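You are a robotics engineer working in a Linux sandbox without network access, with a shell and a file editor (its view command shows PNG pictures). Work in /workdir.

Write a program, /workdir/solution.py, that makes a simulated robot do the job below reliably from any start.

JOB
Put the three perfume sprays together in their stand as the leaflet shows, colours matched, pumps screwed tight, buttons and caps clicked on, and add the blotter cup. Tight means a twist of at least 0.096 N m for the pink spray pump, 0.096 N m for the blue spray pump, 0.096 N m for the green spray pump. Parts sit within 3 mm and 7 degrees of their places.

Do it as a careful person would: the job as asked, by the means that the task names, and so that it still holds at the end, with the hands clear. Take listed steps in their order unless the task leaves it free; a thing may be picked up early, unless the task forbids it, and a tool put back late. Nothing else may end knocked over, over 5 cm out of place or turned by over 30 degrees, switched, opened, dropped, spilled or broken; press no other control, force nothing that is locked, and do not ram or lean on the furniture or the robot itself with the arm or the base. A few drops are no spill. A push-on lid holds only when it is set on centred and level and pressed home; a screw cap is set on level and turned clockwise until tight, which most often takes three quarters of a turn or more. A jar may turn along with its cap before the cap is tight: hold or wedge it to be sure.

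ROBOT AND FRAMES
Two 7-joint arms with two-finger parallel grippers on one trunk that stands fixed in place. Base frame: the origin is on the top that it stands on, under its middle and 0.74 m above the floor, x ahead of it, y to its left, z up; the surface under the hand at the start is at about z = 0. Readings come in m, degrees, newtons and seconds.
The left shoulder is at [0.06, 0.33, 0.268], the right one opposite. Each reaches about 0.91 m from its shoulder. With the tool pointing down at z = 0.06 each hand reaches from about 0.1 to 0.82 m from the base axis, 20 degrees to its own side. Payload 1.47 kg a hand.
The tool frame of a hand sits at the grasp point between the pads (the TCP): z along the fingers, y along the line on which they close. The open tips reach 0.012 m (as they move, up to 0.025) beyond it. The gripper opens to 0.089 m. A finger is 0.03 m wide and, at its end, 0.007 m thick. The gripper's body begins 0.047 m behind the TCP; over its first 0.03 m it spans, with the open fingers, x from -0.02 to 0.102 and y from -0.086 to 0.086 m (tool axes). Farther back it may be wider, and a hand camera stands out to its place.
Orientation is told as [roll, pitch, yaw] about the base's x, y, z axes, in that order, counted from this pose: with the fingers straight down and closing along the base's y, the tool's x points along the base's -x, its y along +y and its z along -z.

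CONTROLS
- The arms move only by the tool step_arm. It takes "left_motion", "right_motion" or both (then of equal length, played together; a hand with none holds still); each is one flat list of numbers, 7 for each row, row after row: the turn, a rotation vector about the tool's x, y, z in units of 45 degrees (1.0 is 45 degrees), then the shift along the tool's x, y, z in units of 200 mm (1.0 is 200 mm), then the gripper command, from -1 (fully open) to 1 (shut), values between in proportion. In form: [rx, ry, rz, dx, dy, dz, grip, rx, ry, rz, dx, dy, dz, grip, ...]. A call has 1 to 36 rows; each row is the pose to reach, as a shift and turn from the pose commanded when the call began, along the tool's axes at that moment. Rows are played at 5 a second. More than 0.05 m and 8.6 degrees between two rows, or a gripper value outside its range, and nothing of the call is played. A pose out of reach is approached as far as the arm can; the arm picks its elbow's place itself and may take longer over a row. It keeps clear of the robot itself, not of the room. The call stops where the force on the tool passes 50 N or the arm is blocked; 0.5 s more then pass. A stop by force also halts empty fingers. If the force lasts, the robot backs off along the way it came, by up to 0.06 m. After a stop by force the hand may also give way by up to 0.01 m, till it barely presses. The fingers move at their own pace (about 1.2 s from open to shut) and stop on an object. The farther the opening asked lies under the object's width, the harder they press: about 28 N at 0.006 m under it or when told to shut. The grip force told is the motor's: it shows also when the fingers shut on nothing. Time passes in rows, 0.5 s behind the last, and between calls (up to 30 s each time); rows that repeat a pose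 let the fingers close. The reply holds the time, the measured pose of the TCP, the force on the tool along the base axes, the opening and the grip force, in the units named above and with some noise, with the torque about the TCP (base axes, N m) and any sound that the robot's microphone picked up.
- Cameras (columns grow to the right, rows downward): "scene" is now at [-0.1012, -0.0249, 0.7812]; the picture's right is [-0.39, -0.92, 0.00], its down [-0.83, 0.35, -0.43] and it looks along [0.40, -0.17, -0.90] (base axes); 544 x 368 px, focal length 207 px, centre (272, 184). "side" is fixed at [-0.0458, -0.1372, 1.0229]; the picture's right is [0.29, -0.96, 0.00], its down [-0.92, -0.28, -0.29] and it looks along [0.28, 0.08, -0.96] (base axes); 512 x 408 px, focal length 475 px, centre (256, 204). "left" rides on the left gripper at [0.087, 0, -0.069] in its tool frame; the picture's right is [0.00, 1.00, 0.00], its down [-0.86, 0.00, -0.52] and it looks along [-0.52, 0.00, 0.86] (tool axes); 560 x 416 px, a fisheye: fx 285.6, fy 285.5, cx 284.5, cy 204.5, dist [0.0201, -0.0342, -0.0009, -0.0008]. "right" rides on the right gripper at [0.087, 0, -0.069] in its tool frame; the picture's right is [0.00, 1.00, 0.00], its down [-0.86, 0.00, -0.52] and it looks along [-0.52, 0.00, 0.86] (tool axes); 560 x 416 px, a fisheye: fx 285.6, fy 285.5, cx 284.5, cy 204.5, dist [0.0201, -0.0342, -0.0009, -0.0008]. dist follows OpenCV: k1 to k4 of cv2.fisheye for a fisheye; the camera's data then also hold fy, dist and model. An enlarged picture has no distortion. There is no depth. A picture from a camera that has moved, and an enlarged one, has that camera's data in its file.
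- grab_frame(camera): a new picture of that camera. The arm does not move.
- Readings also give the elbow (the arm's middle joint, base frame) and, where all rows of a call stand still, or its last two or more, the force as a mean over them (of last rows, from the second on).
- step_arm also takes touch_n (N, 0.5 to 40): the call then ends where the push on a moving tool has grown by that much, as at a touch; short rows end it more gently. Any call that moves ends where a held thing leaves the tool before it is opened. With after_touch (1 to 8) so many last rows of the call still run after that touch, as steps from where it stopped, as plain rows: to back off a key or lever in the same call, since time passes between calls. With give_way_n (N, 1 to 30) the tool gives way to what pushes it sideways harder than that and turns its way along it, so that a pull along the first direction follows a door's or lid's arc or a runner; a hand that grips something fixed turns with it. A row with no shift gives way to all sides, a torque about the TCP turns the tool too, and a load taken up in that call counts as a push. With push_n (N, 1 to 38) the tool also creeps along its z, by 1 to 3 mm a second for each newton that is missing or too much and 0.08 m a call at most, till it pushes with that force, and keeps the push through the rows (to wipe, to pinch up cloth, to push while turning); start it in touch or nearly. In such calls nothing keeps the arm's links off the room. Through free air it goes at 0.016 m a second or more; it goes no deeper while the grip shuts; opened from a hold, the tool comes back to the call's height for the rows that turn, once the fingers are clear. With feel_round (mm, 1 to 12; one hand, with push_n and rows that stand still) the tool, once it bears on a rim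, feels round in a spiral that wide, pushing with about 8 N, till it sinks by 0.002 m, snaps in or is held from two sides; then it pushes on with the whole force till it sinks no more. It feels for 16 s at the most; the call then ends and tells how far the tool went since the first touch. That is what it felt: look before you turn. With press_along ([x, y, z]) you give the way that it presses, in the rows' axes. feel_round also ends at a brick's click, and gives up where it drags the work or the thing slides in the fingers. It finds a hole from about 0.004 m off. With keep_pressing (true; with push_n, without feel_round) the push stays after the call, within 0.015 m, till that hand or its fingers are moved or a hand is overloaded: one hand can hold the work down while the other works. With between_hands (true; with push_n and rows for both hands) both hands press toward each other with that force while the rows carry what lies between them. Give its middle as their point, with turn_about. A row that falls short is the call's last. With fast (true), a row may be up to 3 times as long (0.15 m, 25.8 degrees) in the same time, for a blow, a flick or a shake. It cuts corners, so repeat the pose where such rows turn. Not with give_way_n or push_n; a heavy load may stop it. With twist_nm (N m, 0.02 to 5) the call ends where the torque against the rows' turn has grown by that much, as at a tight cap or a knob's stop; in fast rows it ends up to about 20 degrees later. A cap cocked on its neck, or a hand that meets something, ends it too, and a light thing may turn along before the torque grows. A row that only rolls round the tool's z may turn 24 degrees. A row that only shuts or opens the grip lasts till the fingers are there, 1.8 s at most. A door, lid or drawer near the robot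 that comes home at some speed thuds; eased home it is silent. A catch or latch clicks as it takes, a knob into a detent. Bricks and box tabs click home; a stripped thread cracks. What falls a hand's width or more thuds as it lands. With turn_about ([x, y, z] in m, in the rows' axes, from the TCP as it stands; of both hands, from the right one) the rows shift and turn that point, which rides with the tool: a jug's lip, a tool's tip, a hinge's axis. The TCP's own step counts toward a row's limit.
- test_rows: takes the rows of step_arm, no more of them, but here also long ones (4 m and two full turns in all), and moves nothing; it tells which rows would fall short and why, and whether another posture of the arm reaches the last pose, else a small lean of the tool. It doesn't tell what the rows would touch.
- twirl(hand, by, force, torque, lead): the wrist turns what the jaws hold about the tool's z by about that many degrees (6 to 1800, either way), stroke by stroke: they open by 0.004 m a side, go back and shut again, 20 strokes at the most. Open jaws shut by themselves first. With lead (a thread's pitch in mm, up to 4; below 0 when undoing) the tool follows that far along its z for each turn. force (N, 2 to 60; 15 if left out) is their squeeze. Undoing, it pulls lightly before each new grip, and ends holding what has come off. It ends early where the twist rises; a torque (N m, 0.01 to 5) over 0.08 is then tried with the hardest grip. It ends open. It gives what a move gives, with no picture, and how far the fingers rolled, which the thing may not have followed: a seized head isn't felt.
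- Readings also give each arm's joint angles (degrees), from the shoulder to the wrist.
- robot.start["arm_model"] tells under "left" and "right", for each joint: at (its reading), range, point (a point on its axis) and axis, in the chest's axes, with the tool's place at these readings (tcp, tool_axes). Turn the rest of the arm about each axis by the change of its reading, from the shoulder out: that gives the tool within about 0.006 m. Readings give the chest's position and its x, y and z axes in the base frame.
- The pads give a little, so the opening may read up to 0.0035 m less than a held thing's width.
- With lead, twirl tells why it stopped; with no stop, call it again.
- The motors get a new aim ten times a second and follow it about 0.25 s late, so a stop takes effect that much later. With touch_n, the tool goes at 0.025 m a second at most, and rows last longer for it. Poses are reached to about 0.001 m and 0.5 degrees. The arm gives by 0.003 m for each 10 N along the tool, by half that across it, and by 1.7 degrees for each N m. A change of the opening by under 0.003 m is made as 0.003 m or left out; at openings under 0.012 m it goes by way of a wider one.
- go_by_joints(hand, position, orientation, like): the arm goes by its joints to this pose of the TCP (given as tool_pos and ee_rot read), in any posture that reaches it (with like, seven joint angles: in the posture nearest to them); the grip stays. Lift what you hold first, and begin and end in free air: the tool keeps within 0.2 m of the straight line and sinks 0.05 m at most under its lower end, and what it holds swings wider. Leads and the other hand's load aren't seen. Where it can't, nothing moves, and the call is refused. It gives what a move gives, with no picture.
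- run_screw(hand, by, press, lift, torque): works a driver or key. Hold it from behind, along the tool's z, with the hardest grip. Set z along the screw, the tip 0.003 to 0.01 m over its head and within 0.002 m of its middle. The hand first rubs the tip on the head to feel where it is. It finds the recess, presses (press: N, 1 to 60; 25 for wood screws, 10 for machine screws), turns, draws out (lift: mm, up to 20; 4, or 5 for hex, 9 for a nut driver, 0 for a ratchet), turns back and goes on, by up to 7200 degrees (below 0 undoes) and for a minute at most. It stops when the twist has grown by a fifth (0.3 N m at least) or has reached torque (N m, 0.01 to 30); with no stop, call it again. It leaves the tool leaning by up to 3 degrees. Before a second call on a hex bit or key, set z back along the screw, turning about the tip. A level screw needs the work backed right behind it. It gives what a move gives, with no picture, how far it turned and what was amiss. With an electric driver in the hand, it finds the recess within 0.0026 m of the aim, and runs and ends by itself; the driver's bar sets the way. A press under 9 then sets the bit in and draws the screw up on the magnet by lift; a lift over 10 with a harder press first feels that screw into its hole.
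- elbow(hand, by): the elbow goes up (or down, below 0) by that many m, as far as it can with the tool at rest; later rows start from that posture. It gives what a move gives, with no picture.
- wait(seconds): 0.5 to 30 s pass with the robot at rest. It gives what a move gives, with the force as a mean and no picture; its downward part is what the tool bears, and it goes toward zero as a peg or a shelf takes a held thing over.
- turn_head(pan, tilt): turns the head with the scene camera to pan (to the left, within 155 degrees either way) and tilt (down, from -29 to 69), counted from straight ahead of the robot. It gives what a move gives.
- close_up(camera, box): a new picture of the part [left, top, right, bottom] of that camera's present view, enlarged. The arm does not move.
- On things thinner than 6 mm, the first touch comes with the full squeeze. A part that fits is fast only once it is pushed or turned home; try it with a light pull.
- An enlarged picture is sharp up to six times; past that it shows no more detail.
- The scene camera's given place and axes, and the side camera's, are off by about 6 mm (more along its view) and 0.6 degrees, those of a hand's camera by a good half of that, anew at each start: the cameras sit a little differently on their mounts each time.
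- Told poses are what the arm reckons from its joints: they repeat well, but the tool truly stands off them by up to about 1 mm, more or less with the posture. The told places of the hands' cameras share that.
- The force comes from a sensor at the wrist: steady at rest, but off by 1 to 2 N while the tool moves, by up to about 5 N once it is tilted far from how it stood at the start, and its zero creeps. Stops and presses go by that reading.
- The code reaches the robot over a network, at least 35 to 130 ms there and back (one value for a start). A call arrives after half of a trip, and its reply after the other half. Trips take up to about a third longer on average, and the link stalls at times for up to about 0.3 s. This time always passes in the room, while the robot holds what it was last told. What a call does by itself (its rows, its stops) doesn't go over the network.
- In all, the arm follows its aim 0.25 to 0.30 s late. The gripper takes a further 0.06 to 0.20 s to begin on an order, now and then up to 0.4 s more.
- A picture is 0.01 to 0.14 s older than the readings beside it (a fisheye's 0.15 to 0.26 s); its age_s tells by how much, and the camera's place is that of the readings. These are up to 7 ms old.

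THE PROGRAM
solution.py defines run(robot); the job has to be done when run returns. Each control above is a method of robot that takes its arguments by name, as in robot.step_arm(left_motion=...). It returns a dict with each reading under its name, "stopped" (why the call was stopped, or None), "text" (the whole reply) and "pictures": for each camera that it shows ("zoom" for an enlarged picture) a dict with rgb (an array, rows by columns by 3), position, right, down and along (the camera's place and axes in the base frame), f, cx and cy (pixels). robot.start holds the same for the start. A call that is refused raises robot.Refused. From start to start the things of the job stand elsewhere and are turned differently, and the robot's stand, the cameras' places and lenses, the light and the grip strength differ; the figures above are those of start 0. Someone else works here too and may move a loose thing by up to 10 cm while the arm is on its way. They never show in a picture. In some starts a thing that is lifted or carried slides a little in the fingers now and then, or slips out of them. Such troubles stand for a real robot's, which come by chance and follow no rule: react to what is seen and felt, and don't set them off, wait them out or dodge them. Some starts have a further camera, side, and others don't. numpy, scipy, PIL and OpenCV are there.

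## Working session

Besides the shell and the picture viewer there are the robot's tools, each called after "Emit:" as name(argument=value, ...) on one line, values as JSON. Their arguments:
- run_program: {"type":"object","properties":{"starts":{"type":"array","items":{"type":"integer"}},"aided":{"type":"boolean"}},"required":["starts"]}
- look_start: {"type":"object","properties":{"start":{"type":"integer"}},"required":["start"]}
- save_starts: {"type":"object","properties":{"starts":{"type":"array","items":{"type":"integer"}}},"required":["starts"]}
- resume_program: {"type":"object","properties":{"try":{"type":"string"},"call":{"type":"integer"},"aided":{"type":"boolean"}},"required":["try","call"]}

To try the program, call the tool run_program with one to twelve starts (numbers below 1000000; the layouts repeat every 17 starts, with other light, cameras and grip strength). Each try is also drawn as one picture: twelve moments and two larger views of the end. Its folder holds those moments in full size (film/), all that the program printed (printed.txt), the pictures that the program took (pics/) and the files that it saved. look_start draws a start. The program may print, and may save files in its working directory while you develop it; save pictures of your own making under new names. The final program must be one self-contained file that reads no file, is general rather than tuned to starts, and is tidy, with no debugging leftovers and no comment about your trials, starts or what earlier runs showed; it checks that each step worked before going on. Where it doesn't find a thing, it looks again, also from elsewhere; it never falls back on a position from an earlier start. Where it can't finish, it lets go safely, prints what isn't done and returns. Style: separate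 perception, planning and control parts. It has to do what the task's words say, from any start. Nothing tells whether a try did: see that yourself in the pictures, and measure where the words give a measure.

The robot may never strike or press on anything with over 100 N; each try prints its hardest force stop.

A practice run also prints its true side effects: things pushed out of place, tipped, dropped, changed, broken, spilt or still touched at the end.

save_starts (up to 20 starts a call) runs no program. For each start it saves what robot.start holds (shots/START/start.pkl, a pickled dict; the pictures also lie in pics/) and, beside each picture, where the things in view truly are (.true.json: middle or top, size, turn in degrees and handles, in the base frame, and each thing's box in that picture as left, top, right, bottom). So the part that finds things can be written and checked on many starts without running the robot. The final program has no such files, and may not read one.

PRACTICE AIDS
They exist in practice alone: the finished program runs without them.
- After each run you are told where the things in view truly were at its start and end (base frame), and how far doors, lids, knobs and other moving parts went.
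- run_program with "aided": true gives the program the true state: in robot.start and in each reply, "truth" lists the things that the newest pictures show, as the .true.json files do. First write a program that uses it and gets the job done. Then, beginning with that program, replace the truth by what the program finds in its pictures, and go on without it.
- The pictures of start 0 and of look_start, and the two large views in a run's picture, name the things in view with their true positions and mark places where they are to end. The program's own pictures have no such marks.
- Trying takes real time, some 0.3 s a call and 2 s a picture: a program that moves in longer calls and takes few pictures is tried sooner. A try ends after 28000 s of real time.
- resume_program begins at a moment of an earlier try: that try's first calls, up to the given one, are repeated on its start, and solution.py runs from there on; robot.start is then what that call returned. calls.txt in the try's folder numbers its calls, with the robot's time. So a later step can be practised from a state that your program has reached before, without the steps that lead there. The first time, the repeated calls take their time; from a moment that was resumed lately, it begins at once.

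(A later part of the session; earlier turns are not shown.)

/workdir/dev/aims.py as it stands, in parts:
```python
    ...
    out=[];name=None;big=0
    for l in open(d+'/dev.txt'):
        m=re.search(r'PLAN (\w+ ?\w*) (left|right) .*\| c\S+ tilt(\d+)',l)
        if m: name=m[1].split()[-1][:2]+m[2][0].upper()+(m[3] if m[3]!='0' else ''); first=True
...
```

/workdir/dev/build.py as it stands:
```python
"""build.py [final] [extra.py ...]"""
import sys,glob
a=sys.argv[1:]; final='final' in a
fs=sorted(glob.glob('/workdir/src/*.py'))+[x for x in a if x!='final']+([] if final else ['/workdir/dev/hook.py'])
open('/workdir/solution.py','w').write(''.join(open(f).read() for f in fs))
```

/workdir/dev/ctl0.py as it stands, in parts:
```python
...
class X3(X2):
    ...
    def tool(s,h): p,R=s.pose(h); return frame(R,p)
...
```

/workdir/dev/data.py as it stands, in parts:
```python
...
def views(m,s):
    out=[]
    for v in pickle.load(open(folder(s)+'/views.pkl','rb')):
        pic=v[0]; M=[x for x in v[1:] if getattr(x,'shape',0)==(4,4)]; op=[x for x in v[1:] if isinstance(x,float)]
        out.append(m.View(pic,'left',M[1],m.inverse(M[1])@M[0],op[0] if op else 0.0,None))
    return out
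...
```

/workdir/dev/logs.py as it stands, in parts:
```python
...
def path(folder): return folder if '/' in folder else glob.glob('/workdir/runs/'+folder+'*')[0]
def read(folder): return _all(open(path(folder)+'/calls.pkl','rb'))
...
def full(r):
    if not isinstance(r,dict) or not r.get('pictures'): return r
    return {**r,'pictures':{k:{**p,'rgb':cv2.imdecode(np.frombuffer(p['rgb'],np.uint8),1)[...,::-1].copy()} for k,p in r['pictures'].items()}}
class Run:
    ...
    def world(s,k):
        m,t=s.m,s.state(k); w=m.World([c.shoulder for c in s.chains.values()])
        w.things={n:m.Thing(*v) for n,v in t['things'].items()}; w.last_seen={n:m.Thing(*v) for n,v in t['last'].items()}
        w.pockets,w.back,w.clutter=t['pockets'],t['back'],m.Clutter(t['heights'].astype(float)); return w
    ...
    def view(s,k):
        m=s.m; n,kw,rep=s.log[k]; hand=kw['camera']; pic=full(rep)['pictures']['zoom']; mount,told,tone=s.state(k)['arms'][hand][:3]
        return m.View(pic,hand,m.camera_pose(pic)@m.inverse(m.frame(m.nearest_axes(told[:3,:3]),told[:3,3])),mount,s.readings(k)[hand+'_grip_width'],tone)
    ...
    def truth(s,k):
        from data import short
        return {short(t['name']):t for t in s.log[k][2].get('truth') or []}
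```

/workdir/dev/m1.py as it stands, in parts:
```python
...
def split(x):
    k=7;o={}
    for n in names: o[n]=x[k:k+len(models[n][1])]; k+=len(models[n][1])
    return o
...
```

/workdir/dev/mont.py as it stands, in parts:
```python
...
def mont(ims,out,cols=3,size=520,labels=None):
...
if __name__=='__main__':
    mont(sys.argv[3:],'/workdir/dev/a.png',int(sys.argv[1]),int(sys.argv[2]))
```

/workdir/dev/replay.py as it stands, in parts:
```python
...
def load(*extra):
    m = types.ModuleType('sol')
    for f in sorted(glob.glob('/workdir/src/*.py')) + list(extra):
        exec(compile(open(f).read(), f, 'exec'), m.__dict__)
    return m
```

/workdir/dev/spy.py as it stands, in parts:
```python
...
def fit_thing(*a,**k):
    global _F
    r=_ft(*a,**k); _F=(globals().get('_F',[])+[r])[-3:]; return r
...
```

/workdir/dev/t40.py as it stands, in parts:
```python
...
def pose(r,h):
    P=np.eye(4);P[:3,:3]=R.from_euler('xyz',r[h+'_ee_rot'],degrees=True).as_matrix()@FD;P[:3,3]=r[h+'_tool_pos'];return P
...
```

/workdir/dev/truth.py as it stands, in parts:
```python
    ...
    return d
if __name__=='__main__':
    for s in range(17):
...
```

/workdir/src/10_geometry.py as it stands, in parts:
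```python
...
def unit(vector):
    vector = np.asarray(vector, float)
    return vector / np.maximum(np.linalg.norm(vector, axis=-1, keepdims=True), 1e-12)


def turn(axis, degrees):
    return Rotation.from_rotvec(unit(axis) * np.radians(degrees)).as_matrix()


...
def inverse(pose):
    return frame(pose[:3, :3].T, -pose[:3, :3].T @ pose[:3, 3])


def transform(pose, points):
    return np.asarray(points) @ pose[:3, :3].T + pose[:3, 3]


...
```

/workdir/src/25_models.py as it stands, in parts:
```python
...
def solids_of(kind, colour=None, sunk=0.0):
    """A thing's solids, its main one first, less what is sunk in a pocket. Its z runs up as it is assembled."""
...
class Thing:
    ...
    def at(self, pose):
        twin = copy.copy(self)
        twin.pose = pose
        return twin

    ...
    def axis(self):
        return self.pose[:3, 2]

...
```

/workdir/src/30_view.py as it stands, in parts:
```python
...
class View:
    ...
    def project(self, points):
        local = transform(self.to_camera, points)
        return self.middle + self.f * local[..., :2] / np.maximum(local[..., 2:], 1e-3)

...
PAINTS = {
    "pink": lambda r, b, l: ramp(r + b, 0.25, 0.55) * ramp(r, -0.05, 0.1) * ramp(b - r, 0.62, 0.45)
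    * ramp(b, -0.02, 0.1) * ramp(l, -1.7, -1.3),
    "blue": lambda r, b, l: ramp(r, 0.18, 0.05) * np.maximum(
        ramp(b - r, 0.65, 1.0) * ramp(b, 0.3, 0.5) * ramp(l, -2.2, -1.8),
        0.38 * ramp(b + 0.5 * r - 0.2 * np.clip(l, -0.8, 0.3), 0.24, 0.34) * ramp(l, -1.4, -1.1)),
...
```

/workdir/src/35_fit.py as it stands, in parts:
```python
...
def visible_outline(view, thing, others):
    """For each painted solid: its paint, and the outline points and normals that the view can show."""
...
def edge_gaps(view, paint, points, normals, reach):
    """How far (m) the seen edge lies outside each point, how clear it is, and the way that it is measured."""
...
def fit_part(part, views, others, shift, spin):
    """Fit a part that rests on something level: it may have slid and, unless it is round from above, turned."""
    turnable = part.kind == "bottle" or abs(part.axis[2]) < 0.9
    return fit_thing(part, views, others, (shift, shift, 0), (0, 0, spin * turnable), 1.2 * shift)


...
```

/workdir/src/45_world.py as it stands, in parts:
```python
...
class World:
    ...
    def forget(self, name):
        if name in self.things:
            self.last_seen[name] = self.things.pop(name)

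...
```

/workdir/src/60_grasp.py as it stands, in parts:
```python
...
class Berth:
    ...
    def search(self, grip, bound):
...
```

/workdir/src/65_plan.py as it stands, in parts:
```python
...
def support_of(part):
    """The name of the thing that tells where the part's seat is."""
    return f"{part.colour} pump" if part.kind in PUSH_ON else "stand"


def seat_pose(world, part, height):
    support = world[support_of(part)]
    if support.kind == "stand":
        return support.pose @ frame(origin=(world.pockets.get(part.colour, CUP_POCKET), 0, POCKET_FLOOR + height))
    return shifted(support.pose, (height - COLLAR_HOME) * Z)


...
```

```bash
cd /workdir && export PYTHONPATH=dev:$PYTHONPATH OMP_NUM_THREADS=1 && cat > dev/t42.py <<'E'
"""aim error offline for several z leeways"""
import re,sys,pickle
from logs import *
ZS=(0,0.0002,0.0005,0.002)
def episodes(d):
    e=None
    for l in open(d+'/dev.txt'):
        k=int(l[1:l.index(']')])
        g=re.search(r'PLAN (\w+ ?\w*) (left|right) .*\| c\S+ tilt(\d+)',l)
        if g: e=dict(name=g[1].strip(),k=k,pick=[],hold=[],loc=[],tilt=int(g[3]))
        elif not e: continue
        elif 'CHANGED' in l or 'Trouble' in l: e=None
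        elif ' meas ' in l: e['loc' if e['hold'] else 'pick'].append(k)
        elif ' hold ' in l: e['hold'].append(k)
        elif 'AIM' in l: yield e; e=None
out=[]
for d in sys.argv[2:]:
    R=Run(d); m=R.m
    def track(W,thing,views,z):
        others=W.others(thing.name)
        for n in range(1,len(views)+1):
            for vs,s in (([views[n-1]],0.005),(views[:n],0.002)):
                turnable=thing.kind in('bottle','stand') or abs(thing.axis[2])<.9
                spin=np.degrees(s/.1) if thing.kind=='stand' else 6*turnable
                thing=thing.at(m.fit_thing(thing,vs,others,(s,s,z if s==0.002 and n==len(views) else 0),(0,0,spin),1.2*s).pose)
        return thing
    for e in episodes(path(d)):
        W=R.world(e['k']); part=W.things.get(e['name']); k=e['hold'][-1]; T=R.truth(k)
        if not part or e['name'] not in T: continue
        pv=[R.view(j) for j in e['pick']]; lv=[R.view(j) for j in e['loc']]; t0=R.view(e['hold'][0]).tool; t1=R.view(k).tool
        y=m.unit(t1[:3,1]*(1,1,0)); L=np.column_stack([np.cross(y,-m.Z),y])
        sups=[m.support_of(part)]+([part.colour+' bottle'] if part.kind=='pump' else [])
        ts=T.get(sups[-1])
        if not ts: continue
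        c=np.array(ts['centre'])
        if sups[-1]=='stand':
            x=m.turn(m.Z,ts['yaw'])[:,0]; c=c+x*np.sign(x@W['stand'].pose[:3,0])*W.pockets.get(part.colour,m.CUP_POCKET)
        res={}
        for z in ZS:
            seen=track(W,part,pv,z); h=m.inverse(t0)@seen.pose; h[1,3]-=m.transform(h,part.solids[0].centre)[1]
            held=part.at(t1@h)
            res['h',z]=(T[e['name']]['centre']-held.centre)@L; res['hz',z]=seen.pose[2,3]-part.pose[2,3]
            for v in lv: v.blockers=[b for b in v.blockers if b.name!=part.name]+[part.at(v.tool@h)]
            for s in sups:
                S=track(W,W[s],lv,z); g=(S.pose@m.inverse(W[s].pose)@m.seat_pose(W,part,0))[:3,3]
                res[s.split()[-1],z]=(g-c)@L; res[s.split()[-1]+'z',z]=S.pose[2,3]-W[s].pose[2,3]
        out.append((d,e,part.kind,res))
pickle.dump(out,open(sys.argv[1],'wb'))
E
python3 dev/build.py dev/spy.py; ls -d runs/04[2789]_* runs/038* | tr '\n' ' '; (time python3 dev/t42.py /tmp/e1.pkl runs/047_* runs/049_start33 runs/049_start41 runs/042_start2[89] ) 2>&1 | tail -8 & python3 dev/t42.py /tmp/e2.pkl runs/048_* runs/049_start24 runs/049_start32 runs/042_start34 2>&1 | tail; wait
cat > dev/t43.py <<'E'
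import pickle,numpy as np
D=pickle.load(open('/tmp/e1.pkl','rb'))+pickle.load(open('/tmp/e2.pkl','rb'))
ZS=(0,0.0002,0.0005,0.002)
for kind,s in (('bottle','stand'),('cup','stand'),('pump','stand'),('pump','bottle'),('button','pump'),('cap','pump')):
    E=[r for d,e,k,r in D if k==kind]
    print(kind,s,len(E))
    for zh in ZS:
        print('   ',zh,*[f"| {np.sqrt((a[:,0]**2).mean()):.2f} med{np.median(np.abs(a[:,0])):.2f} m{a[:,0].mean():.2f} max{np.abs(a[:,0]).max():.1f}" for zs in ZS for a in [np.array([r['h',zh]+r[s,zs] for r in E]).clip(-.005,.005)*1000]])
E
python3 dev/t43.py
```

```text
runs/038_start21 runs/038_start22 runs/038_start24 runs/038_start25 runs/042_start24 runs/042_start28 runs/042_start29 runs/042_start34 runs/047_start19 runs/047_start20 runs/047_start23 runs/047_start35 runs/048_start26 runs/048_start27 runs/048_start30 runs/048_start31 runs/049_start24 runs/049_start32 runs/049_start33 runs/049_start41 
real	2m59.718s
user	2m56.129s
sys	0m1.716s
bottle stand 40
    0 | 0.67 med0.47 m-0.20 max1.6 | 0.67 med0.50 m-0.21 max1.1 | 0.68 med0.52 m-0.22 max1.1 | 0.69 med0.53 m-0.23 max1.2
    0.0002 | 0.63 med0.44 m0.11 max2.1 | 0.62 med0.45 m0.10 max1.6 | 0.63 med0.48 m0.08 max1.5 | 0.64 med0.48 m0.08 max1.5
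    0.0005 | 0.68 med0.45 m0.22 max2.3 | 0.67 med0.45 m0.20 max1.8 | 0.67 med0.47 m0.19 max1.8 | 0.68 med0.48 m0.19 max1.8
    0.002 | 0.70 med0.47 m0.24 max2.3 | 0.68 med0.46 m0.23 max1.9 | 0.69 med0.46 m0.22 max1.9 | 0.69 med0.46 m0.22 max1.9
cup stand 13
    0 | 0.83 med0.56 m0.42 max2.1 | 0.83 med0.57 m0.42 max2.1 | 0.84 med0.60 m0.44 max2.1 | 0.85 med0.59 m0.47 max2.1
    0.0002 | 0.88 med0.56 m0.46 max2.3 | 0.88 med0.56 m0.46 max2.3 | 0.89 med0.56 m0.48 max2.3 | 0.90 med0.56 m0.51 max2.3
    0.0005 | 1.03 med0.52 m0.57 max2.6 | 1.03 med0.55 m0.57 max2.6 | 1.03 med0.57 m0.59 max2.6 | 1.04 med0.48 m0.62 max2.6
    0.002 | 1.17 med0.69 m0.68 max2.8 | 1.17 med0.68 m0.69 max2.8 | 1.17 med0.61 m0.70 max2.8 | 1.18 med0.58 m0.73 max2.8
pump stand 41
    0 | 1.12 med0.69 m-0.46 max3.6 | 1.10 med0.75 m-0.42 max3.6 | 1.11 med0.66 m-0.35 max3.5 | 1.13 med0.64 m-0.29 max3.5
    0.0002 | 0.98 med0.68 m-0.53 max2.6 | 0.96 med0.68 m-0.48 max2.6 | 0.95 med0.62 m-0.41 max2.5 | 0.96 med0.56 m-0.35 max2.5
    0.0005 | 0.98 med0.75 m-0.51 max2.5 | 0.95 med0.79 m-0.47 max2.5 | 0.94 med0.66 m-0.40 max2.5 | 0.95 med0.71 m-0.34 max2.4
    0.002 | 0.99 med0.78 m-0.50 max2.6 | 0.97 med0.73 m-0.46 max2.6 | 0.95 med0.68 m-0.39 max2.6 | 0.96 med0.66 m-0.33 max2.6
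pump bottle 41
    0 | 1.33 med0.57 m0.11 max4.3 | 1.32 med0.58 m0.10 max4.3 | 1.31 med0.62 m0.07 max4.4 | 1.35 med0.86 m-0.08 max4.7
    0.0002 | 1.35 med0.41 m0.04 max4.7 | 1.34 med0.41 m0.04 max4.7 | 1.31 med0.49 m0.01 max4.7 | 1.28 med0.58 m-0.14 max5.0
    0.0005 | 1.45 med0.39 m0.06 max4.9 | 1.43 med0.39 m0.05 max4.9 | 1.39 med0.48 m0.03 max5.0 | 1.31 med0.45 m-0.12 max5.0
    0.002 | 1.50 med0.42 m0.07 max5.0 | 1.48 med0.40 m0.06 max5.0 | 1.43 med0.49 m0.04 max5.0 | 1.33 med0.55 m-0.11 max5.0
button pump 42
    0 | 0.80 med0.33 m-0.36 max2.2 | 0.87 med0.38 m-0.43 max2.2 | 1.17 med0.65 m-0.67 max2.8 | 1.67 med0.87 m-1.04 max4.0
    0.0002 | 0.69 med0.29 m-0.23 max2.0 | 0.75 med0.33 m-0.29 max2.0 | 1.03 med0.62 m-0.53 max2.4 | 1.53 med0.93 m-0.90 max3.3
    0.0005 | 0.64 med0.31 m-0.14 max2.0 | 0.68 med0.35 m-0.20 max1.9 | 0.95 med0.60 m-0.44 max2.3 | 1.44 med0.87 m-0.81 max3.0
    0.002 | 0.63 med0.31 m-0.11 max2.0 | 0.67 med0.36 m-0.17 max1.9 | 0.93 med0.59 m-0.41 max2.2 | 1.42 med0.83 m-0.78 max2.9
cap pump 41
    0 | 1.07 med0.63 m-0.67 max3.2 | 1.10 med0.68 m-0.70 max3.3 | 1.24 med0.84 m-0.84 max3.6 | 1.58 med1.20 m-1.15 max3.9
    0.0002 | 0.90 med0.49 m-0.40 max2.5 | 0.92 med0.47 m-0.44 max2.5 | 1.04 med0.75 m-0.58 max2.7 | 1.37 med0.96 m-0.88 max3.1
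    0.0005 | 0.88 med0.55 m-0.31 max2.5 | 0.89 med0.50 m-0.34 max2.5 | 1.00 med0.73 m-0.48 max2.5 | 1.32 med0.93 m-0.79 max2.9
    0.002 | 0.88 med0.50 m-0.28 max2.5 | 0.89 med0.45 m-0.32 max2.5 | 1.00 med0.71 m-0.46 max2.5 | 1.31 med0.96 m-0.76 max2.9
```

```bash
cd /workdir && python3 - <<'E'
import pickle,numpy as np
D=pickle.load(open('/tmp/e1.pkl','rb'))+pickle.load(open('/tmp/e2.pkl','rb'))
for d,e,k,r in sorted(D,key=lambda x:x[1]['tilt']):
    if k=='pump': print(d[5:],e['hold'][-1],e['tilt'],*[f"{s} {(r['h',z]+r[s,0])[0]*1000:5.1f}" for z in (0,0.0002) for s in('stand','bottle')],f"hz {r['hz',0.002]*1000:.1f} y {(r['h',0]+r['bottle',0])[1]*1000:.1f} {(r['h',0]+r['stand',0])[1]*1000:.1f}")
for d,e,k,r in D:
    if k in('button','cap') and abs((r['h',0.0002]+r['pump',0])[0])>.0014: print(d[5:],e['name'],e['hold'][-1],e['tilt'],(r['h',0.0002]*1000).round(1),(r['pump',0]*1000).round(1))
E
```

```text
047_start20 373 30 stand  -0.4 bottle   0.0 stand  -0.8 bottle  -0.4 hz 0.8 y -0.4 -0.9
047_start20 467 30 stand   0.3 bottle  -0.0 stand   0.6 bottle   0.3 hz -0.7 y -1.0 -1.2
047_start23 372 30 stand   0.9 bottle   3.3 stand   1.2 bottle   3.6 hz -0.7 y 0.5 -0.2
047_start23 422 30 stand  -0.0 bottle   2.1 stand   0.5 bottle   2.6 hz -1.0 y 0.4 0.8
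049_start33 450 30 stand  -3.6 bottle  -1.7 stand  -2.6 bottle  -0.7 hz -1.8 y -0.1 -0.5
049_start41 355 30 stand   1.0 bottle   2.8 stand   0.2 bottle   2.0 hz 1.5 y 0.1 -0.1
049_start41 441 30 stand   0.2 bottle   0.2 stand   0.0 bottle  -0.0 hz 0.7 y 0.6 0.4
049_start41 512 30 stand  -1.9 bottle  -0.8 stand  -1.5 bottle  -0.4 hz -0.9 y 1.4 2.0
042_start28 495 30 stand  -0.5 bottle   1.5 stand  -0.0 bottle   2.0 hz -0.9 y 0.5 0.5
048_start26 458 30 stand   0.2 bottle   0.2 stand   0.4 bottle   0.3 hz -0.4 y 0.2 -0.2
048_start26 535 30 stand  -1.0 bottle  -0.6 stand  -0.9 bottle  -0.4 hz -0.3 y 0.5 0.2
048_start27 376 30 stand  -1.9 bottle  -1.6 stand  -2.2 bottle  -2.0 hz 0.7 y 0.0 0.1
048_start27 454 30 stand  -1.6 bottle  -0.3 stand  -1.3 bottle  -0.0 hz -0.6 y 0.4 0.2
048_start30 356 30 stand  -1.1 bottle  -1.6 stand  -1.3 bottle  -1.8 hz 0.4 y -0.4 -0.9
048_start30 433 30 stand  -0.4 bottle   0.2 stand  -0.3 bottle   0.2 hz -0.0 y -0.3 -0.1
048_start30 495 30 stand  -1.1 bottle   0.6 stand  -1.0 bottle   0.7 hz -0.3 y 0.4 0.5
048_start31 417 30 stand   0.5 bottle   0.6 stand   0.6 bottle   0.8 hz -0.3 y -0.0 -0.0
048_start31 485 30 stand  -1.6 bottle  -1.0 stand  -1.5 bottle  -0.8 hz -0.3 y 0.5 0.2
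049_start24 531 30 stand  -2.5 bottle  -1.5 stand  -1.9 bottle  -0.8 hz -1.3 y -0.1 -0.5
049_start24 595 30 stand  -1.5 bottle   0.5 stand  -1.0 bottle   0.9 hz -1.1 y 0.6 0.2
049_start32 412 30 stand  -0.3 bottle   0.3 stand  -0.3 bottle   0.2 hz 0.1 y -0.4 -0.0
042_start34 343 30 stand  -0.6 bottle   1.9 stand  -0.1 bottle   2.5 hz -1.1 y 1.1 0.5
042_start34 414 30 stand  -0.6 bottle  -0.4 stand  -0.5 bottle  -0.3 hz -0.1 y -0.1 -0.4
047_start23 462 45 stand  -1.0 bottle  -0.3 stand  -1.1 bottle  -0.3 hz 0.1 y 0.1 -0.2
047_start35 429 45 stand  -0.2 bottle   0.7 stand  -0.5 bottle   0.4 hz 0.5 y 0.3 -0.2
042_start34 500 45 stand  -0.7 bottle   0.4 stand  -1.0 bottle   0.1 hz 0.6 y -0.1 0.6
047_start19 428 60 stand  -0.2 bottle  -0.2 stand  -0.3 bottle  -0.3 hz -0.1 y -0.8 0.2
047_start19 689 60 stand   1.0 bottle   1.3 stand  -0.1 bottle   0.3 hz -1.2 y 0.7 0.4
047_start35 359 60 stand  -0.9 bottle  -2.0 stand  -1.2 bottle  -2.3 hz 0.6 y 0.3 0.2
042_start28 424 60 stand   0.8 bottle   1.2 stand   0.2 bottle   0.6 hz -0.8 y -0.9 -0.7
049_start32 341 60 stand  -0.7 bottle   0.2 stand  -1.1 bottle  -0.2 hz 0.8 y 0.3 0.4
047_start19 483 75 stand  -0.1 bottle   0.0 stand   0.0 bottle   0.1 hz 0.1 y 0.4 -0.1
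047_start20 537 75 stand  -0.9 bottle  -0.4 stand  -1.3 bottle  -0.8 hz -0.5 y 0.1 0.3
047_start35 472 75 stand  -0.9 bottle  -0.4 stand  -0.7 bottle  -0.2 hz 0.3 y -0.7 -0.4
042_start28 331 75 stand   0.1 bottle   0.3 stand   0.1 bottle   0.2 hz -0.1 y 0.5 0.3
042_start29 397 75 stand   1.2 bottle   1.1 stand   0.4 bottle   0.3 hz -1.0 y -0.0 0.3
042_start29 450 75 stand   0.0 bottle   0.0 stand  -0.2 bottle  -0.2 hz -0.3 y 0.8 0.5
042_start29 526 75 stand   0.1 bottle   0.8 stand  -0.2 bottle   0.5 hz -0.4 y 0.5 0.9
048_start31 536 75 stand  -0.1 bottle  -0.0 stand  -0.7 bottle  -0.6 hz -0.7 y 0.8 0.0
049_start24 444 75 stand   1.5 bottle   1.1 stand   0.8 bottle   0.4 hz -1.0 y -0.2 0.6
049_start32 455 75 stand  -0.5 bottle  -4.3 stand  -0.9 bottle  -4.7 hz -0.7 y -0.4 -0.4
047_start20 blue button 673 0 [0.2 0.5] [-2.1 -0.4]
047_start20 blue cap 804 0 [-0.1 -0.2] [-2.4 -0.3]
047_start23 blue button 559 0 [0. 0.] [-1.5  0.8]
049_start41 blue button 599 0 [0.2 0.4] [-1.8 -0.8]
049_start41 blue cap 727 0 [0.4 0.3] [-1.9 -0. ]
048_start26 blue cap 775 0 [-0.3  0.5] [-1.5 -0.1]
048_start27 pink cap 767 0 [-0.6 -0.1] [-0.9 -0.6]
049_start24 blue button 690 0 [-0.6  0. ] [-1.5  0. ]
042_start34 blue cap 746 15 [-0.3 -0.8] [-2.1  0.7]
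```

```bash
cd /workdir && export PYTHONPATH=dev:$PYTHONPATH OMP_NUM_THREADS=1 && cat src/30_view.py && cat > dev/ovl.py <<'E'
"""ovl.py run:call:thing ... -> fitted outline over the picture"""
import sys
from logs import *; from mont import mont
def draw(m,v,pic,thing,others,crop=True):
    im=pic[...,::-1].copy(); S=2; im=cv2.resize(im,None,fx=S,fy=S,interpolation=cv2.INTER_CUBIC); P=[]
    for paint,p,n in m.visible_outline(v,thing,others):
        gap,cl,_,sc=m.edge_gaps(v,paint,p,n,0.0015); px=v.project(p)
        for a,g,c,nn in zip(px,gap/sc,cl,n):
            cv2.circle(im,tuple(((a+.5)*S).astype(int)),2,(0,0,255),-1)
            if c>.2: cv2.circle(im,tuple(((a+g*nn+.5)*S).astype(int)),2,(0,255,0),-1)
    q=v.project(m.transform(thing.pose,thing.vertices))*S; c=(q.min(0)+q.max(0))/2; h=int(np.ptp(q,axis=0).max()*.6); x,y=c.astype(int)
    return im[max(y-h,0):y+h,max(x-h,0):x+h] if crop else im
if __name__=='__main__':
  ims=[];Rs={};lab=[]
  for a in sys.argv[1:]:
    d,k,name=a.split(':'); k=int(k); R=Rs.setdefault(d,None) or Run(d); Rs[d]=R; m=R.m; W=R.world(k); v=R.view(k); o=W.others(name)
    f=m.fit_part(W[name],[v],o,0.005,6); lab.append(f'{a[4:]} {f.agreement:.2f}/{f.samples}')
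    ims.append(draw(m,v,full(R.log[k][2])['pictures']['zoom']['rgb'],W[name].at(f.pose),o))
  mont(ims,'/workdir/dev/a.png',4,420,lab)
E
python3 dev/ovl.py "047_start20:672:blue pump" "047_start20:803:blue pump" "049_start41:598:blue pump" "048_start26:774:blue pump" "047_start23:371:pink bottle" "047_start23:421:blue bottle" "049_start41:354:pink bottle" "049_start32:454:green bottle"
```

```text
# ----------------------------------------------------------------------------
# Perception: pictures, colours and outlines
# ----------------------------------------------------------------------------

def ramp(value, low, high):
    return np.clip((value - low) / (high - low), 0, 1)


def camera_pose(picture):
    return frame(nearest_axes(np.column_stack([picture[key] for key in ("right", "down", "along")])),
                 picture["position"])


def log_tones(rgb):
    """Log red/green, log blue/green and log brightness."""
    log = np.log(rgb.astype(np.float32) + 4)
    return log[..., 0] - log[..., 1], log[..., 2] - log[..., 1], log.mean(axis=2)


def table_tone(rgb, usual):
    """The tones of the wooden table in a picture. With the camera's usual ones known, it is told apart more sharply."""
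    (red, blue, light), spread = (usual, (0.07, 0.09)) if usual else ((0.25, -0.35, np.log(130)), (0.17, 0.2))
    tones = log_tones(rgb[::4, ::4])
    wood = (np.abs(tones[0] - red) < spread[0]) & (np.abs(tones[1] - blue) < spread[1]) & (tones[2] > np.log(55))
    return [float(np.median(tone[wood])) for tone in tones] if wood.mean() > 0.03 else [red, blue, light]


class View:
    """An undistorted picture with its camera. Colours are judged against the table's."""

    def __init__(self, picture, hand, tool, mount, opening, usual_tone):
        self.rgb = np.asarray(picture["rgb"])
        self.f = picture["f"]
        self.middle = np.array([picture["cx"], picture["cy"]]) - 0.5
        self.size = np.array(self.rgb.shape[1::-1])
        self.table = table_tone(self.rgb, usual_tone)
        self.hand, self.tool, self.opening = hand, tool, opening
        self.blockers = [gripper_at(tool, opening)]
        self.set_mount(mount)

    def set_mount(self, mount):
        self.camera = self.tool @ mount
        self.to_camera, self.eye = inverse(self.camera), self.camera[:3, 3]

    def project(self, points):
        local = transform(self.to_camera, points)
        return self.middle + self.f * local[..., :2] / np.maximum(local[..., 2:], 1e-3)

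    def depth(self, points):
        return transform(self.to_camera, points)[..., 2]

    def shows(self, points, border=2):
        pixels = self.project(points)
        return ((pixels > border) & (pixels < self.size - 1 - border)).all(axis=-1)

    def ray(self, pixel):
        return unit(self.camera[:3, :3] @ np.append((np.asarray(pixel) - self.middle) / self.f, 1))

    def plane_map(self, plane):
        """Homography from (x, y, 1) in the given frame to the picture."""
        lens = np.array([[self.f, 0, self.middle[0]], [0, self.f, self.middle[1]], [0, 0, 1]])
        return lens @ (self.to_camera @ plane)[:3, [0, 1, 3]]

    @staticmethod
    def sample(image, pixels):
        flat = np.asarray(pixels, np.float32).reshape(-1, pixels.shape[-2], 2)
        values = cv2.remap(image, flat, None, cv2.INTER_LINEAR, borderMode=cv2.BORDER_REPLICATE)
        return values.reshape(pixels.shape[:-1] + image.shape[2:])

    def paint_over(self, image, thing, value, margin):
        """Fill the thing's silhouette, grown by a margin in pixels."""
        for solid in thing.solids:
            points = transform(thing.pose, solid.skin(0.008))
            points = points[self.depth(points) > 0.025]
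            if len(points) > 2:
                hull = cv2.convexHull(self.project(points).round().astype(np.int32))
                cv2.fillConvexPoly(image, hull, value)
                cv2.polylines(image, [hull], True, value, 2 * margin + 1)

    def unblocked(self):
        """1 where the picture shows the room, 0 where the gripper is in the way."""
        mask = np.ones(self.rgb.shape[:2], np.uint8)
        for blocker in self.blockers:
            self.paint_over(mask, blocker, 0, 5)
        return mask

    @functools.lru_cache(maxsize=20)
    def smooth(self):
        return cv2.GaussianBlur(self.rgb.astype(np.float32), (0, 0), 0.7)

    @functools.lru_cache(maxsize=20)
    def tones(self):
        return [tone - np.float32(level) for tone, level in zip(log_tones(self.smooth()), self.table)]

    @functools.lru_cache(maxsize=80)
    def score(self, paint):
        """How much each pixel looks like this paint, from 0 to 1."""
        return PAINTS[paint](*self.tones()).astype(np.float32)

    def find_edges(self, pixels, normals, paint, reach):
        """Where the paint ends along each outward normal: offsets (px) and how clear the edge is."""
        step, side = 0.5, 6
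        count = int(np.ceil(reach / step))
        along = np.arange(-count - side, count + side + 1) * step
        profile = self.sample(self.score(paint), pixels[:, None] + along[:, None] * normals[:, None])
        total = np.cumsum(profile, axis=1)
        at = np.arange(side, len(along) - side)
        drop = ((total[:, at - 1] - total[:, at - side]) - (total[:, at + side - 1] - total[:, at])) / (side - 1)
        best = np.argmax(drop * np.exp(-0.5 * (along[at] / (1.2 * reach)) ** 2), axis=1)
        clarity = drop[np.arange(len(pixels)), best] * ((best > 0) & (best < len(at) - 1))
        offsets = along[at][best]
        window = np.arange(-side, side + 1) * step
        for _ in range(2):
            colours = self.sample(self.smooth(), pixels[:, None] + (offsets[:, None] + window)[..., None] * normals[:, None])
            inner, outer = colours[:, :2].mean(axis=1), colours[:, -2:].mean(axis=1)
            contrast = inner - outer
            share = np.einsum("nkc,nc->nk", colours - outer[:, None], contrast)
            share = np.clip(share / np.maximum((contrast ** 2).sum(axis=1), 1)[:, None], 0, 1)
            offsets = offsets + (share.sum(axis=1) - len(window) / 2) * step
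        return offsets, clarity


def whiteness(red, blue):
    return 0.83 * blue - 0.55 * red


PAINTS = {
    "pink": lambda r, b, l: ramp(r + b, 0.25, 0.55) * ramp(r, -0.05, 0.1) * ramp(b - r, 0.62, 0.45)
    * ramp(b, -0.02, 0.1) * ramp(l, -1.7, -1.3),
    "blue": lambda r, b, l: ramp(r, 0.18, 0.05) * np.maximum(
        ramp(b - r, 0.65, 1.0) * ramp(b, 0.3, 0.5) * ramp(l, -2.2, -1.8),
        0.38 * ramp(b + 0.5 * r - 0.2 * np.clip(l, -0.8, 0.3), 0.24, 0.34) * ramp(l, -1.4, -1.1)),
    "green": lambda r, b, l: ramp(np.minimum(-r - 0.05, -r - b), 0.12, 0.42) * ramp(l, -2.2, -1.8),
    "gold": lambda r, b, l: np.maximum(ramp(-b, 0.22, 0.48), 0.35 * ramp(-b, 0.06, 0.2)) * ramp(r, -0.22, -0.08),
    "white": lambda r, b, l: ramp(whiteness(r, b) + 0.3 * np.clip(l, -0.3, 0.5), 0.05, 0.3)
    * ramp(np.hypot(r + 0.16, b - 0.23), 0.4, 0.25) * ramp(l, -1.0, -0.6),
    "table": lambda r, b, l: ramp(np.hypot(r + 0.45 * b, 0.45 * (b - 0.45 * r) - 0.04 * l), 0.11, 0.06)
    * ramp(l, -0.85, -0.6) * ramp(l, 0.55, 0.4),
    "black": lambda r, b, l: ramp(l, -0.65, -1.15),
    "walnut": lambda r, b, l: ramp(r + 0.45 * b - 0.22 * np.clip(l, -0.5, 0.2), 0.04, 0.12)
    * ramp(r + b, 0.45, 0.3) * ramp(b, -0.5, -0.35) * ramp(r, -0.08, -0.02),
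}


def silhouette(view, pose, solid):
    """The solid's outline in the picture: its corners in pixels and in the model's frame."""
    pixels = view.project(transform(pose, solid.vertices))
    order = cv2.convexHull(pixels.astype(np.float32), returnPoints=False)[:, 0]
    return pixels[order], solid.vertices[order]


def outline_samples(view, pose, solid, count):
    """Model points spread along the solid's outline, with their outward normals in the picture."""
    pixels, corners = silhouette(view, pose, solid)
    sides = np.roll(pixels, -1, axis=0) - pixels
    lengths = np.linalg.norm(sides, axis=1) + 1e-9
    ends = np.cumsum(lengths)
    count = int(np.clip(ends[-1] / 2.5, 8, count))
    at = (np.arange(count) + 0.5) * ends[-1] / count
    k = np.searchsorted(ends, at)
    share = 1 - (ends[k] - at) / lengths[k]
    points = corners[k] + share[:, None] * (np.roll(corners, -1, axis=0)[k] - corners[k])
    normals = unit(sides[k] @ [[0, -1], [1, 0]])
    normals *= np.sign(((pixels[k] - pixels.mean(axis=0)) * normals).sum(axis=1))[:, None]
    return points, normals
```

View /workdir/dev/a.png

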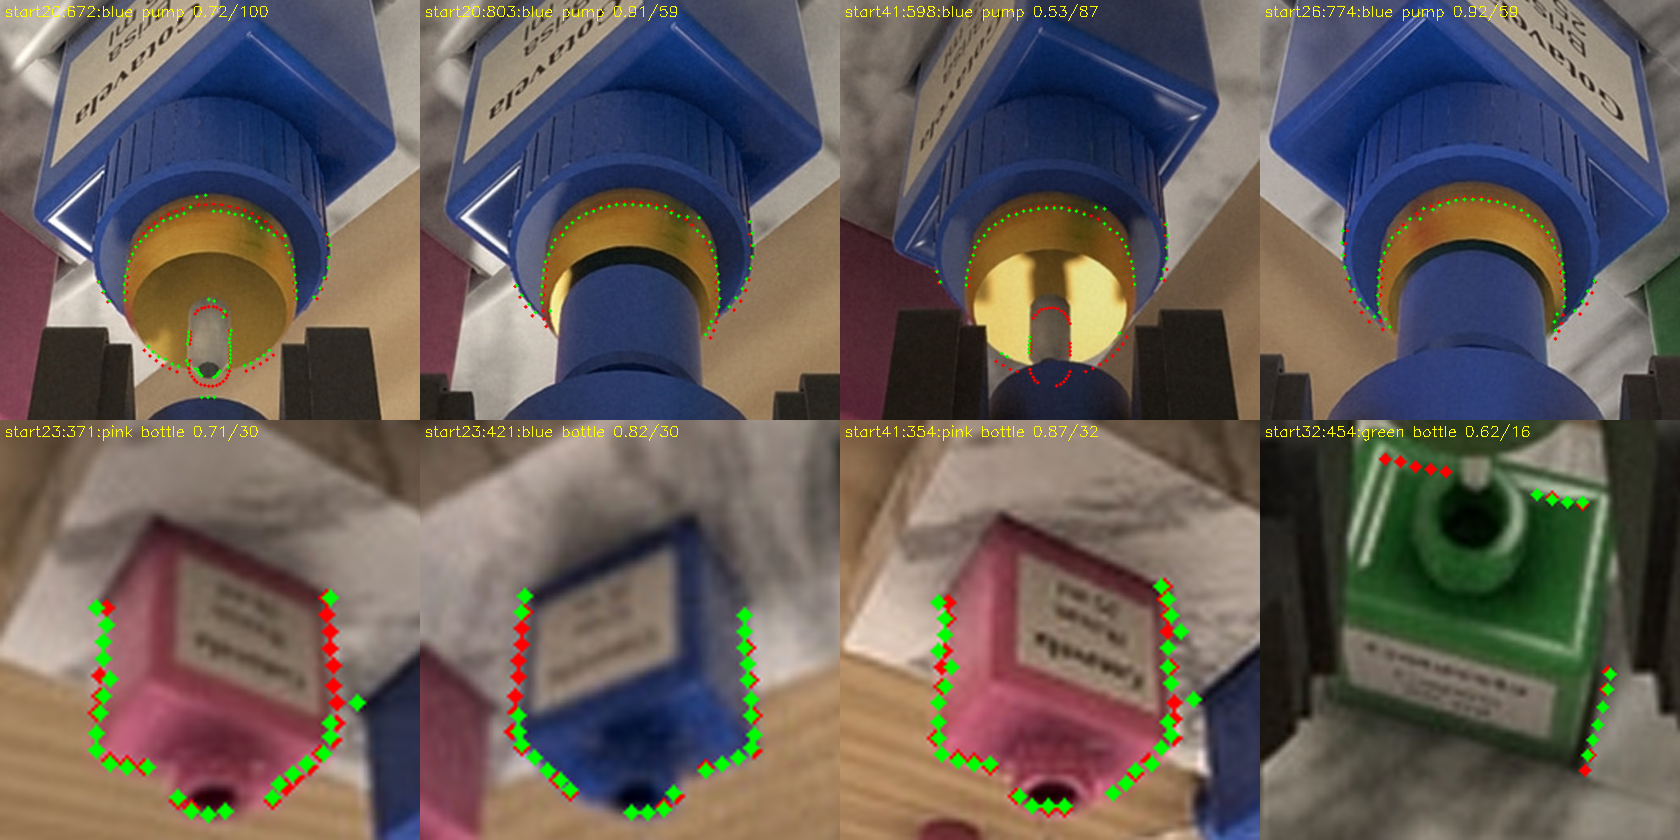

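```bash
cd /workdir && export PYTHONPATH=dev:$PYTHONPATH OMP_NUM_THREADS=1 && python3 - <<'E'
s=open('dev/t42.py').read()
s=s.replace("if not part or e['name'] not in T: continue","if not part or e['name'] not in T or part.kind not in m.PUSH_ON: continue").replace("ZS=(0,0.0002,0.0005,0.002)","ZS=(0.0002,)")
i=s.index("            for s in sups:"); j=s.index("        out.append")
s=s[:i]+'''            col=part.colour; P=W[col+' pump']; B=W[col+' bottle']; H=m.COLLAR_HOME; C=m.Cylinder
            m.PAINTS['not '+col]=lambda r,b,l,col=col: 1-m.PAINTS[col](r,b,l)
            crown=lambda h:C(0.0084,(h+.006,h+m.CROWN_TOP),'gold',.0012)
            foot=lambda h:C(0.0084,(h+m.COLLAR_TOP,h+m.COLLAR_TOP+1e-5),'not '+col)
            sunk=m.solids_of('bottle',col,.016)
            pump=[C(0.0121,(H,H+m.COLLAR_TOP),col,.0006),crown(H),C(0.0019,(H+m.CROWN_TOP,H+m.STEM_TOP),'white',.0008)]
            opts=dict(pump=P,bottle=B,sunk=m.Thing('bottle',col,B.pose,sunk),nofoot=m.Thing('pump',col,P.pose,[P.solids[0],crown(0),P.solids[2]]),
               notcol=m.Thing('pump',col,P.pose,[P.solids[0],C(0.0084,(m.COLLAR_TOP-.0012,m.CROWN_TOP),'not '+col,.0012),P.solids[2]]),
               notcol2=m.Thing('pump',col,P.pose,[P.solids[0],C(0.0084,(m.COLLAR_TOP,m.CROWN_TOP),'not '+col,.0012),P.solids[2]]),
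               both=m.Thing('bottle',col,B.pose,B.solids+pump),bothsunk=m.Thing('bottle',col,B.pose,sunk+pump))
            for s,th in opts.items():
                W2=R.world(e['k'])
                if s.startswith('both'): W2.forget(P.name)
                if s.endswith('sunk'): W2.forget('stand')
                S=track(W2,th,lv,0); res[s]=(S.pose[:3,3]-c)@L+res['h',z]
'''+s[j:]
open('dev/t44.py','w').write(s)
E
(python3 dev/t44.py /tmp/f1.pkl runs/047_* runs/049_start41 runs/042_start2[89] ) 2>&1 | tail -8 & python3 dev/t44.py /tmp/f2.pkl runs/048_* runs/049_start24 runs/049_start32 runs/042_start34 2>&1 | tail; wait
cat > dev/t45.py <<'E'
import pickle,numpy as np
D=pickle.load(open('/tmp/f1.pkl','rb'))+pickle.load(open('/tmp/f2.pkl','rb'))
for kind in ('button','cap'):
  for s in [k for k in D[0][3] if isinstance(k,str)]:
    a=np.array([r[s] for d,e,k,r in D if k==kind]).clip(-.005,.005)*1000; c=np.array([e['name'][0] for d,e,k,r in D if k==kind])
    print(kind,f"{s:9} rms",np.sqrt((a**2).mean(0)).round(2),'max',np.abs(a).max(0).round(1),'mean',[round(float(a[c==x,0].mean()),2) for x in 'pbg'])
E
python3 dev/t45.py
```

```text
button pump      rms [0.69 0.41] max [2. 1.] mean [0.12, -0.77, -0.03]
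button bottle    rms [0.56 0.6 ] max [1.8 2.7] mean [0.0, -0.38, -0.22]
button sunk      rms [1.47 1.16] max [2.9 2.8] mean [1.62, 0.35, 0.61]
button nofoot    rms [0.39 0.41] max [0.9 1.1] mean [0.21, -0.08, -0.02]
button notcol    rms [0.45 0.78] max [1.4 4.3] mean [0.19, -0.11, -0.17]
button notcol2   rms [0.41 0.4 ] max [1.2 1. ] mean [0.3, 0.1, 0.07]
button both      rms [0.39 0.4 ] max [1.  1.1] mean [0.17, -0.09, -0.05]
button bothsunk  rms [0.47 0.75] max [1.5 4.1] mean [0.33, -0.12, 0.07]
cap pump      rms [0.9  0.48] max [2.5 0.9] mean [-0.21, -1.15, 0.15]
cap bottle    rms [0.67 0.65] max [2.3 1.9] mean [0.11, 0.13, 0.12]
cap sunk      rms [1.62 0.93] max [3.4 3.6] mean [1.47, 0.88, 1.67]
cap nofoot    rms [0.66 0.49] max [1.4 1. ] mean [0.11, 0.24, 0.25]
cap notcol    rms [0.59 0.48] max [1.5 1. ] mean [-0.08, 0.08, -0.02]
cap notcol2   rms [0.69 0.48] max [1.5 1. ] mean [0.4, 0.51, 0.3]
cap both      rms [0.59 0.5 ] max [1.3 1. ] mean [0.1, 0.24, 0.14]
cap bothsunk  rms [1.25 0.47] max [2.7 1. ] mean [1.18, 0.42, 1.3]
```

```bash
cd /workdir && python3 - <<'E'
import re,glob,numpy as np,collections
H=collections.defaultdict(list)
for d in sorted(glob.glob('runs/04[2789]_*')+glob.glob('runs/038_*')):
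    last={}
    for l in open(d+'/dev.txt'):
        g=re.search(r'\[(\d+)\] +insp (\w+ ?[a-z]*) (\S+) (\S+) (\S+) (\[\S*\])',l)
        if g: last[g[2].strip()]=(eval(g[6])[2],max(map(float,g.group(3,4,5))),d[5:]+':'+g[1])
    for n,v in last.items(): H[n.split()[-1]].append(v)
for k,v in H.items(): print(k,len(v),'h',[x[0] for x in sorted(v)[::-1][:12]],'agree',[(x[1],x[2]) for x in sorted(v,key=lambda x:x[1])[:4]])
E
grep -n "def off_vetoes" -A12 src/60_grasp.py; sed -n 77,215p src/60_grasp.py
```

```text
bottle 60 h [1.0, 1.0, 0.7, 0.5, 0.4, 0.3, 0.3, 0.2, 0.2, 0.2, 0.2, 0.1] agree [(0.76, '048_start31:287'), (0.77, '042_start34:275'), (0.79, '038_start25:301'), (0.79, '042_start29:331')]
pump 53 h [7.0, 2.5, 2.0, 1.5, 1.5, 1.5, 1.5, 1.0, 1.0, 1.0, 1.0, 1.0] agree [(0.53, '038_start21:377'), (0.58, '047_start35:495'), (0.59, '042_start28:515'), (0.62, '049_start33:460')]
button 51 h [2.8, 2.3, 2.3, 1.9, 1.9, 1.4, 1.4, 1.4, 1.4, 1.4, 1.4, 1.4] agree [(0.97, '038_start25:592'), (0.98, '042_start28:629'), (0.98, '047_start35:586'), (0.99, '038_start21:602')]
cap 51 h [1.1, 1.1, 0.9, 0.7, 0.7, 0.7, 0.7, 0.7, 0.7, 0.7, 0.7, 0.7] agree [(0.86, '038_start22:741'), (0.9, '042_start34:928'), (0.94, '047_start20:815'), (0.94, '047_start23:701')]
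cup 17 h [1.0, 1.0, 0.0, 0.0, 0.0, 0.0, 0.0, 0.0, 0.0, 0.0, 0.0, 0.0] agree [(0.42, '047_start23:765'), (0.43, '048_start27:877'), (0.47, '038_start25:927'), (0.47, '047_start20:868')]
95:    def off_vetoes(self, tools, reach):
96-        """For each tool pose, the least turn (degrees) to a veto within reach of it."""
97-        angles = np.full(len(tools), 180.0)
98-        for veto in self.vetoes:
99-            cosines = (np.einsum("nij,ij->n", tools[:, :3, :3], veto[:3, :3]) - 1) / 2
100-            near = np.linalg.norm(tools[:, :3, 3] - veto[:3, 3], axis=1) < reach
101-            angles[near] = np.minimum(angles, np.degrees(np.arccos(np.clip(cosines, -1, 1))))[near]
102-        return angles
103-
104-    def rate(self, chain, tools):
105-        """The cost of posture, tilt and view at each tool pose; the exact place in the pads hardly bears on them."""
106-        tilt = np.degrees(np.arccos(np.clip(-tools[:, 2, 2], -1, 1)))
107-        sight = tools[:, :3, :3] @ unit((0.087, 0, -0.085))
class Berth:
    """The ways in which one arm can hold a part at one pose.

    With a lift the part gets there straight down from that high; without, it has to be got out.
    vetoes are tool poses at which the arm has failed.
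    """

    def __init__(self, world, hand, chain, vetoes, part, grips, lift, cost):
        self.world, self.hand, self.part, self.lift, self.vetoes = world, hand, part, lift, vetoes
        self.ignored = (part.name,)
        self.load = transform(part.pose, np.vstack([solid.skin(0.004) for solid in part.solids]))
        samples = {grip.family: grip for grip in sorted(grips, key=lambda grip: -grip.cost)}
        tools = [part.pose @ grip.spins @ grip.pose for grip in samples.values()]
        costs = cost + self.rate(chain, np.concatenate(tools))
        self.rough = dict(zip(samples, np.split(costs, np.cumsum([len(spun) for spun in tools]))))
        self.least = {family: costs.min() for family, costs in self.rough.items()}
        self.holds = {}

    def off_vetoes(self, tools, reach):
        """For each tool pose, the least turn (degrees) to a veto within reach of it."""
        angles = np.full(len(tools), 180.0)
        for veto in self.vetoes:
            cosines = (np.einsum("nij,ij->n", tools[:, :3, :3], veto[:3, :3]) - 1) / 2
            near = np.linalg.norm(tools[:, :3, 3] - veto[:3, 3], axis=1) < reach
            angles[near] = np.minimum(angles, np.degrees(np.arccos(np.clip(cosines, -1, 1))))[near]
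        return angles

    def rate(self, chain, tools):
        """The cost of posture, tilt and view at each tool pose; the exact place in the pads hardly bears on them."""
        tilt = np.degrees(np.arccos(np.clip(-tools[:, 2, 2], -1, 1)))
        sight = tools[:, :3, :3] @ unit((0.087, 0, -0.085))
        costs = 0.5 * (tilt / 45) ** 2 + 1.2 * ramp(sight[:, 2], 0.55, 0.1) + 1.5 * ramp(self.off_vetoes(tools, 0.04), 40, 0)
        live = (tilt < 92) & (np.abs(tools[:, 2, 1]) < 0.55)
        if live.any():
            live[live] = body_clearance(self.world, tools[live], self.ignored, 5) > -0.012
        if live.any():
            joints, reached = chain.solve(tools[live])
            room = link_clearance(self.world, chain, joints, self.ignored)
            backed_off = tools[live]
            backed_off[:, :3, 3] += 0.04 * Z - 0.05 * backed_off[:, :3, 2]
            costs[live] += 1.5 * ~chain.solve(backed_off, joints, 8)[1]
            costs[live] += np.where(reached & (room > 0), chain.strain(joints) + ramp(room, 0.02, 0) ** 2
                                    + self.blocked(tools[live]), np.inf)
        return np.where(live, costs, np.inf)

    def blocked(self, tools):
        """A cost for each tool pose from which the camera can't see the part."""
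        eyes = carried(tools, np.array([(0.087, 0, -0.069)]))
        middle = transform(self.part.pose, self.part.solids[0].centre)
        rays = middle + unit(eyes - middle) * np.arange(0.015, 0.09, 0.005)[:, None]
        return ramp(self.world.clearance(rays, self.ignored).min(axis=1), 0.005, -0.002) * 1.5

    def finger_room(self, tools, opening, around_part):
        """The room round the fingers at each tool pose; none where they come too near the table."""
        points, room = carried(tools, finger_skin(opening)), np.full(len(tools), -1.0)
        aloft = points[..., 2].min(axis=1) > 0.0018
        if aloft.any():
            room[aloft] = np.minimum(self.world.clearance(points[aloft], self.ignored, 0.01).min(axis=1),
                                     own_clearance(self.world, tools[aloft], opening))
            if around_part:
                room[aloft] = np.minimum(room[aloft], self.part.distance(points[aloft]).min(axis=1) + 0.001)
        return room

    def way_out(self, tool, opening, ways, loaded):
        """The roomiest of the ways (lists of offsets), earlier ones preferred, with its cost."""
        best = (np.inf, None)
        for k, way in enumerate(ways):
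            corners = [np.zeros(3), *way]
            offsets = np.vstack([np.linspace(a, b, 2 + int(np.linalg.norm(b - a) / 0.008))[1:]
                                 for a, b in zip(corners, corners[1:])] + [way[-1] + UPWARD])
            tools = np.array([shifted(tool, offset) for offset in offsets])
            room = self.finger_room(tools, opening, not loaded).min()
            if room > 0.0012 and loaded and not self.lift:
                room = min(room, 0.002 + self.world.clearance(self.load + offsets[:, None], self.ignored, 0.01).min())
            if room > 0.0012 and body_clearance(self.world, tools, self.ignored).min() > 0:
                best = min(best, (crowding(room) + 0.3 * min(k, 2), way), key=lambda option: option[0])
            if best[0] < 0.3 * (k + 1):
                break
        return best

    def hold(self, grip, bound=np.inf):
        """The best spin, opening and ways in and out for this grip; None if there is none within the bound."""
        best, searched = self.holds.get(id(grip), (None, 0))
        if best is None and searched < bound:
            best = self.search(grip, bound)
            self.holds[id(grip)] = best, bound
        return best if best and best.cost < bound else None

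    def search(self, grip, bound):
        rough = self.rough[grip.family]
        rough, tools = rough[rough < bound], self.part.pose @ grip.spins[rough < bound] @ grip.pose
        fitting = (self.finger_room(tools, grip.width, False) > 0.0012) & (self.off_vetoes(tools, 0.015) > 7)
        if not fitting.any():
            return None
        rough, tools = rough[fitting], tools[fitting]
        body = body_clearance(self.world, tools, self.ignored)
        costs = np.where(body > 0, rough + ramp(body, 0.015, 0) ** 2, np.inf)
        options = []
        for opening in (grip.width + 0.014, grip.width + 0.006) if grip.width else (0.0,):
            room = self.finger_room(tools, opening, bool(grip.width))
            options += [(cost, crowding(free), tool, opening) for cost, free, tool in zip(costs, room, tools)]
        best = None
        for cost, tight, tool, opening in sorted(options, key=lambda option: option[0] + option[1]):
            if cost + tight >= bound:
                break
            level = [unit(way * (1, 1, 0)) for way in (-tool[:3, 2], tool[:3, 0], -tool[:3, 0], tool[:3, 1], -tool[:3, 1])]
            ways = [[-0.06 * tool[:3, 2]], [0.06 * Z]] + [[0.04 * way, 0.04 * way + 0.03 * Z] for way in level[:3]]
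            empty_cost, empty = self.way_out(tool, opening, ways, False)
            if cost + max(tight, empty_cost) >= bound:
                continue
            ways = [[(self.lift or 0.06) * Z]]
            if not self.lift:
                ways += [[0.003 * Z, 0.003 * Z + 0.035 * way, 0.06 * Z + 0.035 * way] for way in level]
            loaded_cost, loaded = self.way_out(tool, grip.width, ways, True)
            cost += max(tight, empty_cost, loaded_cost)
            if cost < bound:
                best, bound = Hold(cost, tool, opening, empty, loaded), cost
        return best


def usable_grips(berths):
    """The grips that at least one of the berths doesn't rule out at a glance."""
    return [grip for grip in grips_for(berths[0].part.kind) if any(berth.least[grip.family] < np.inf for berth in berths)]


def best_transfer(sources, targets, grips, bound):
    """The cheapest way for one hand to take the part from one of its berths to another; or None."""
    options = [(grip.cost, source.least[grip.family], target.least[grip.family], grip, source, target)
               for source, target in itertools.product(sources, targets) if source.hand == target.hand for grip in grips]
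    best = None
    for cost, least_pick, least_place, grip, source, target in sorted(options, key=lambda option: sum(option[:3])):
        if cost + least_pick + least_place >= bound - 0.05:
            break
        pick = source.hold(grip, bound - cost - least_place)
        place = pick and target.hold(grip, bound - cost - pick.cost)
        if place:
            best = Transfer(cost + pick.cost + place.cost, source.hand, grip, pick, place, target.part)
            bound = best.cost
    return best
```

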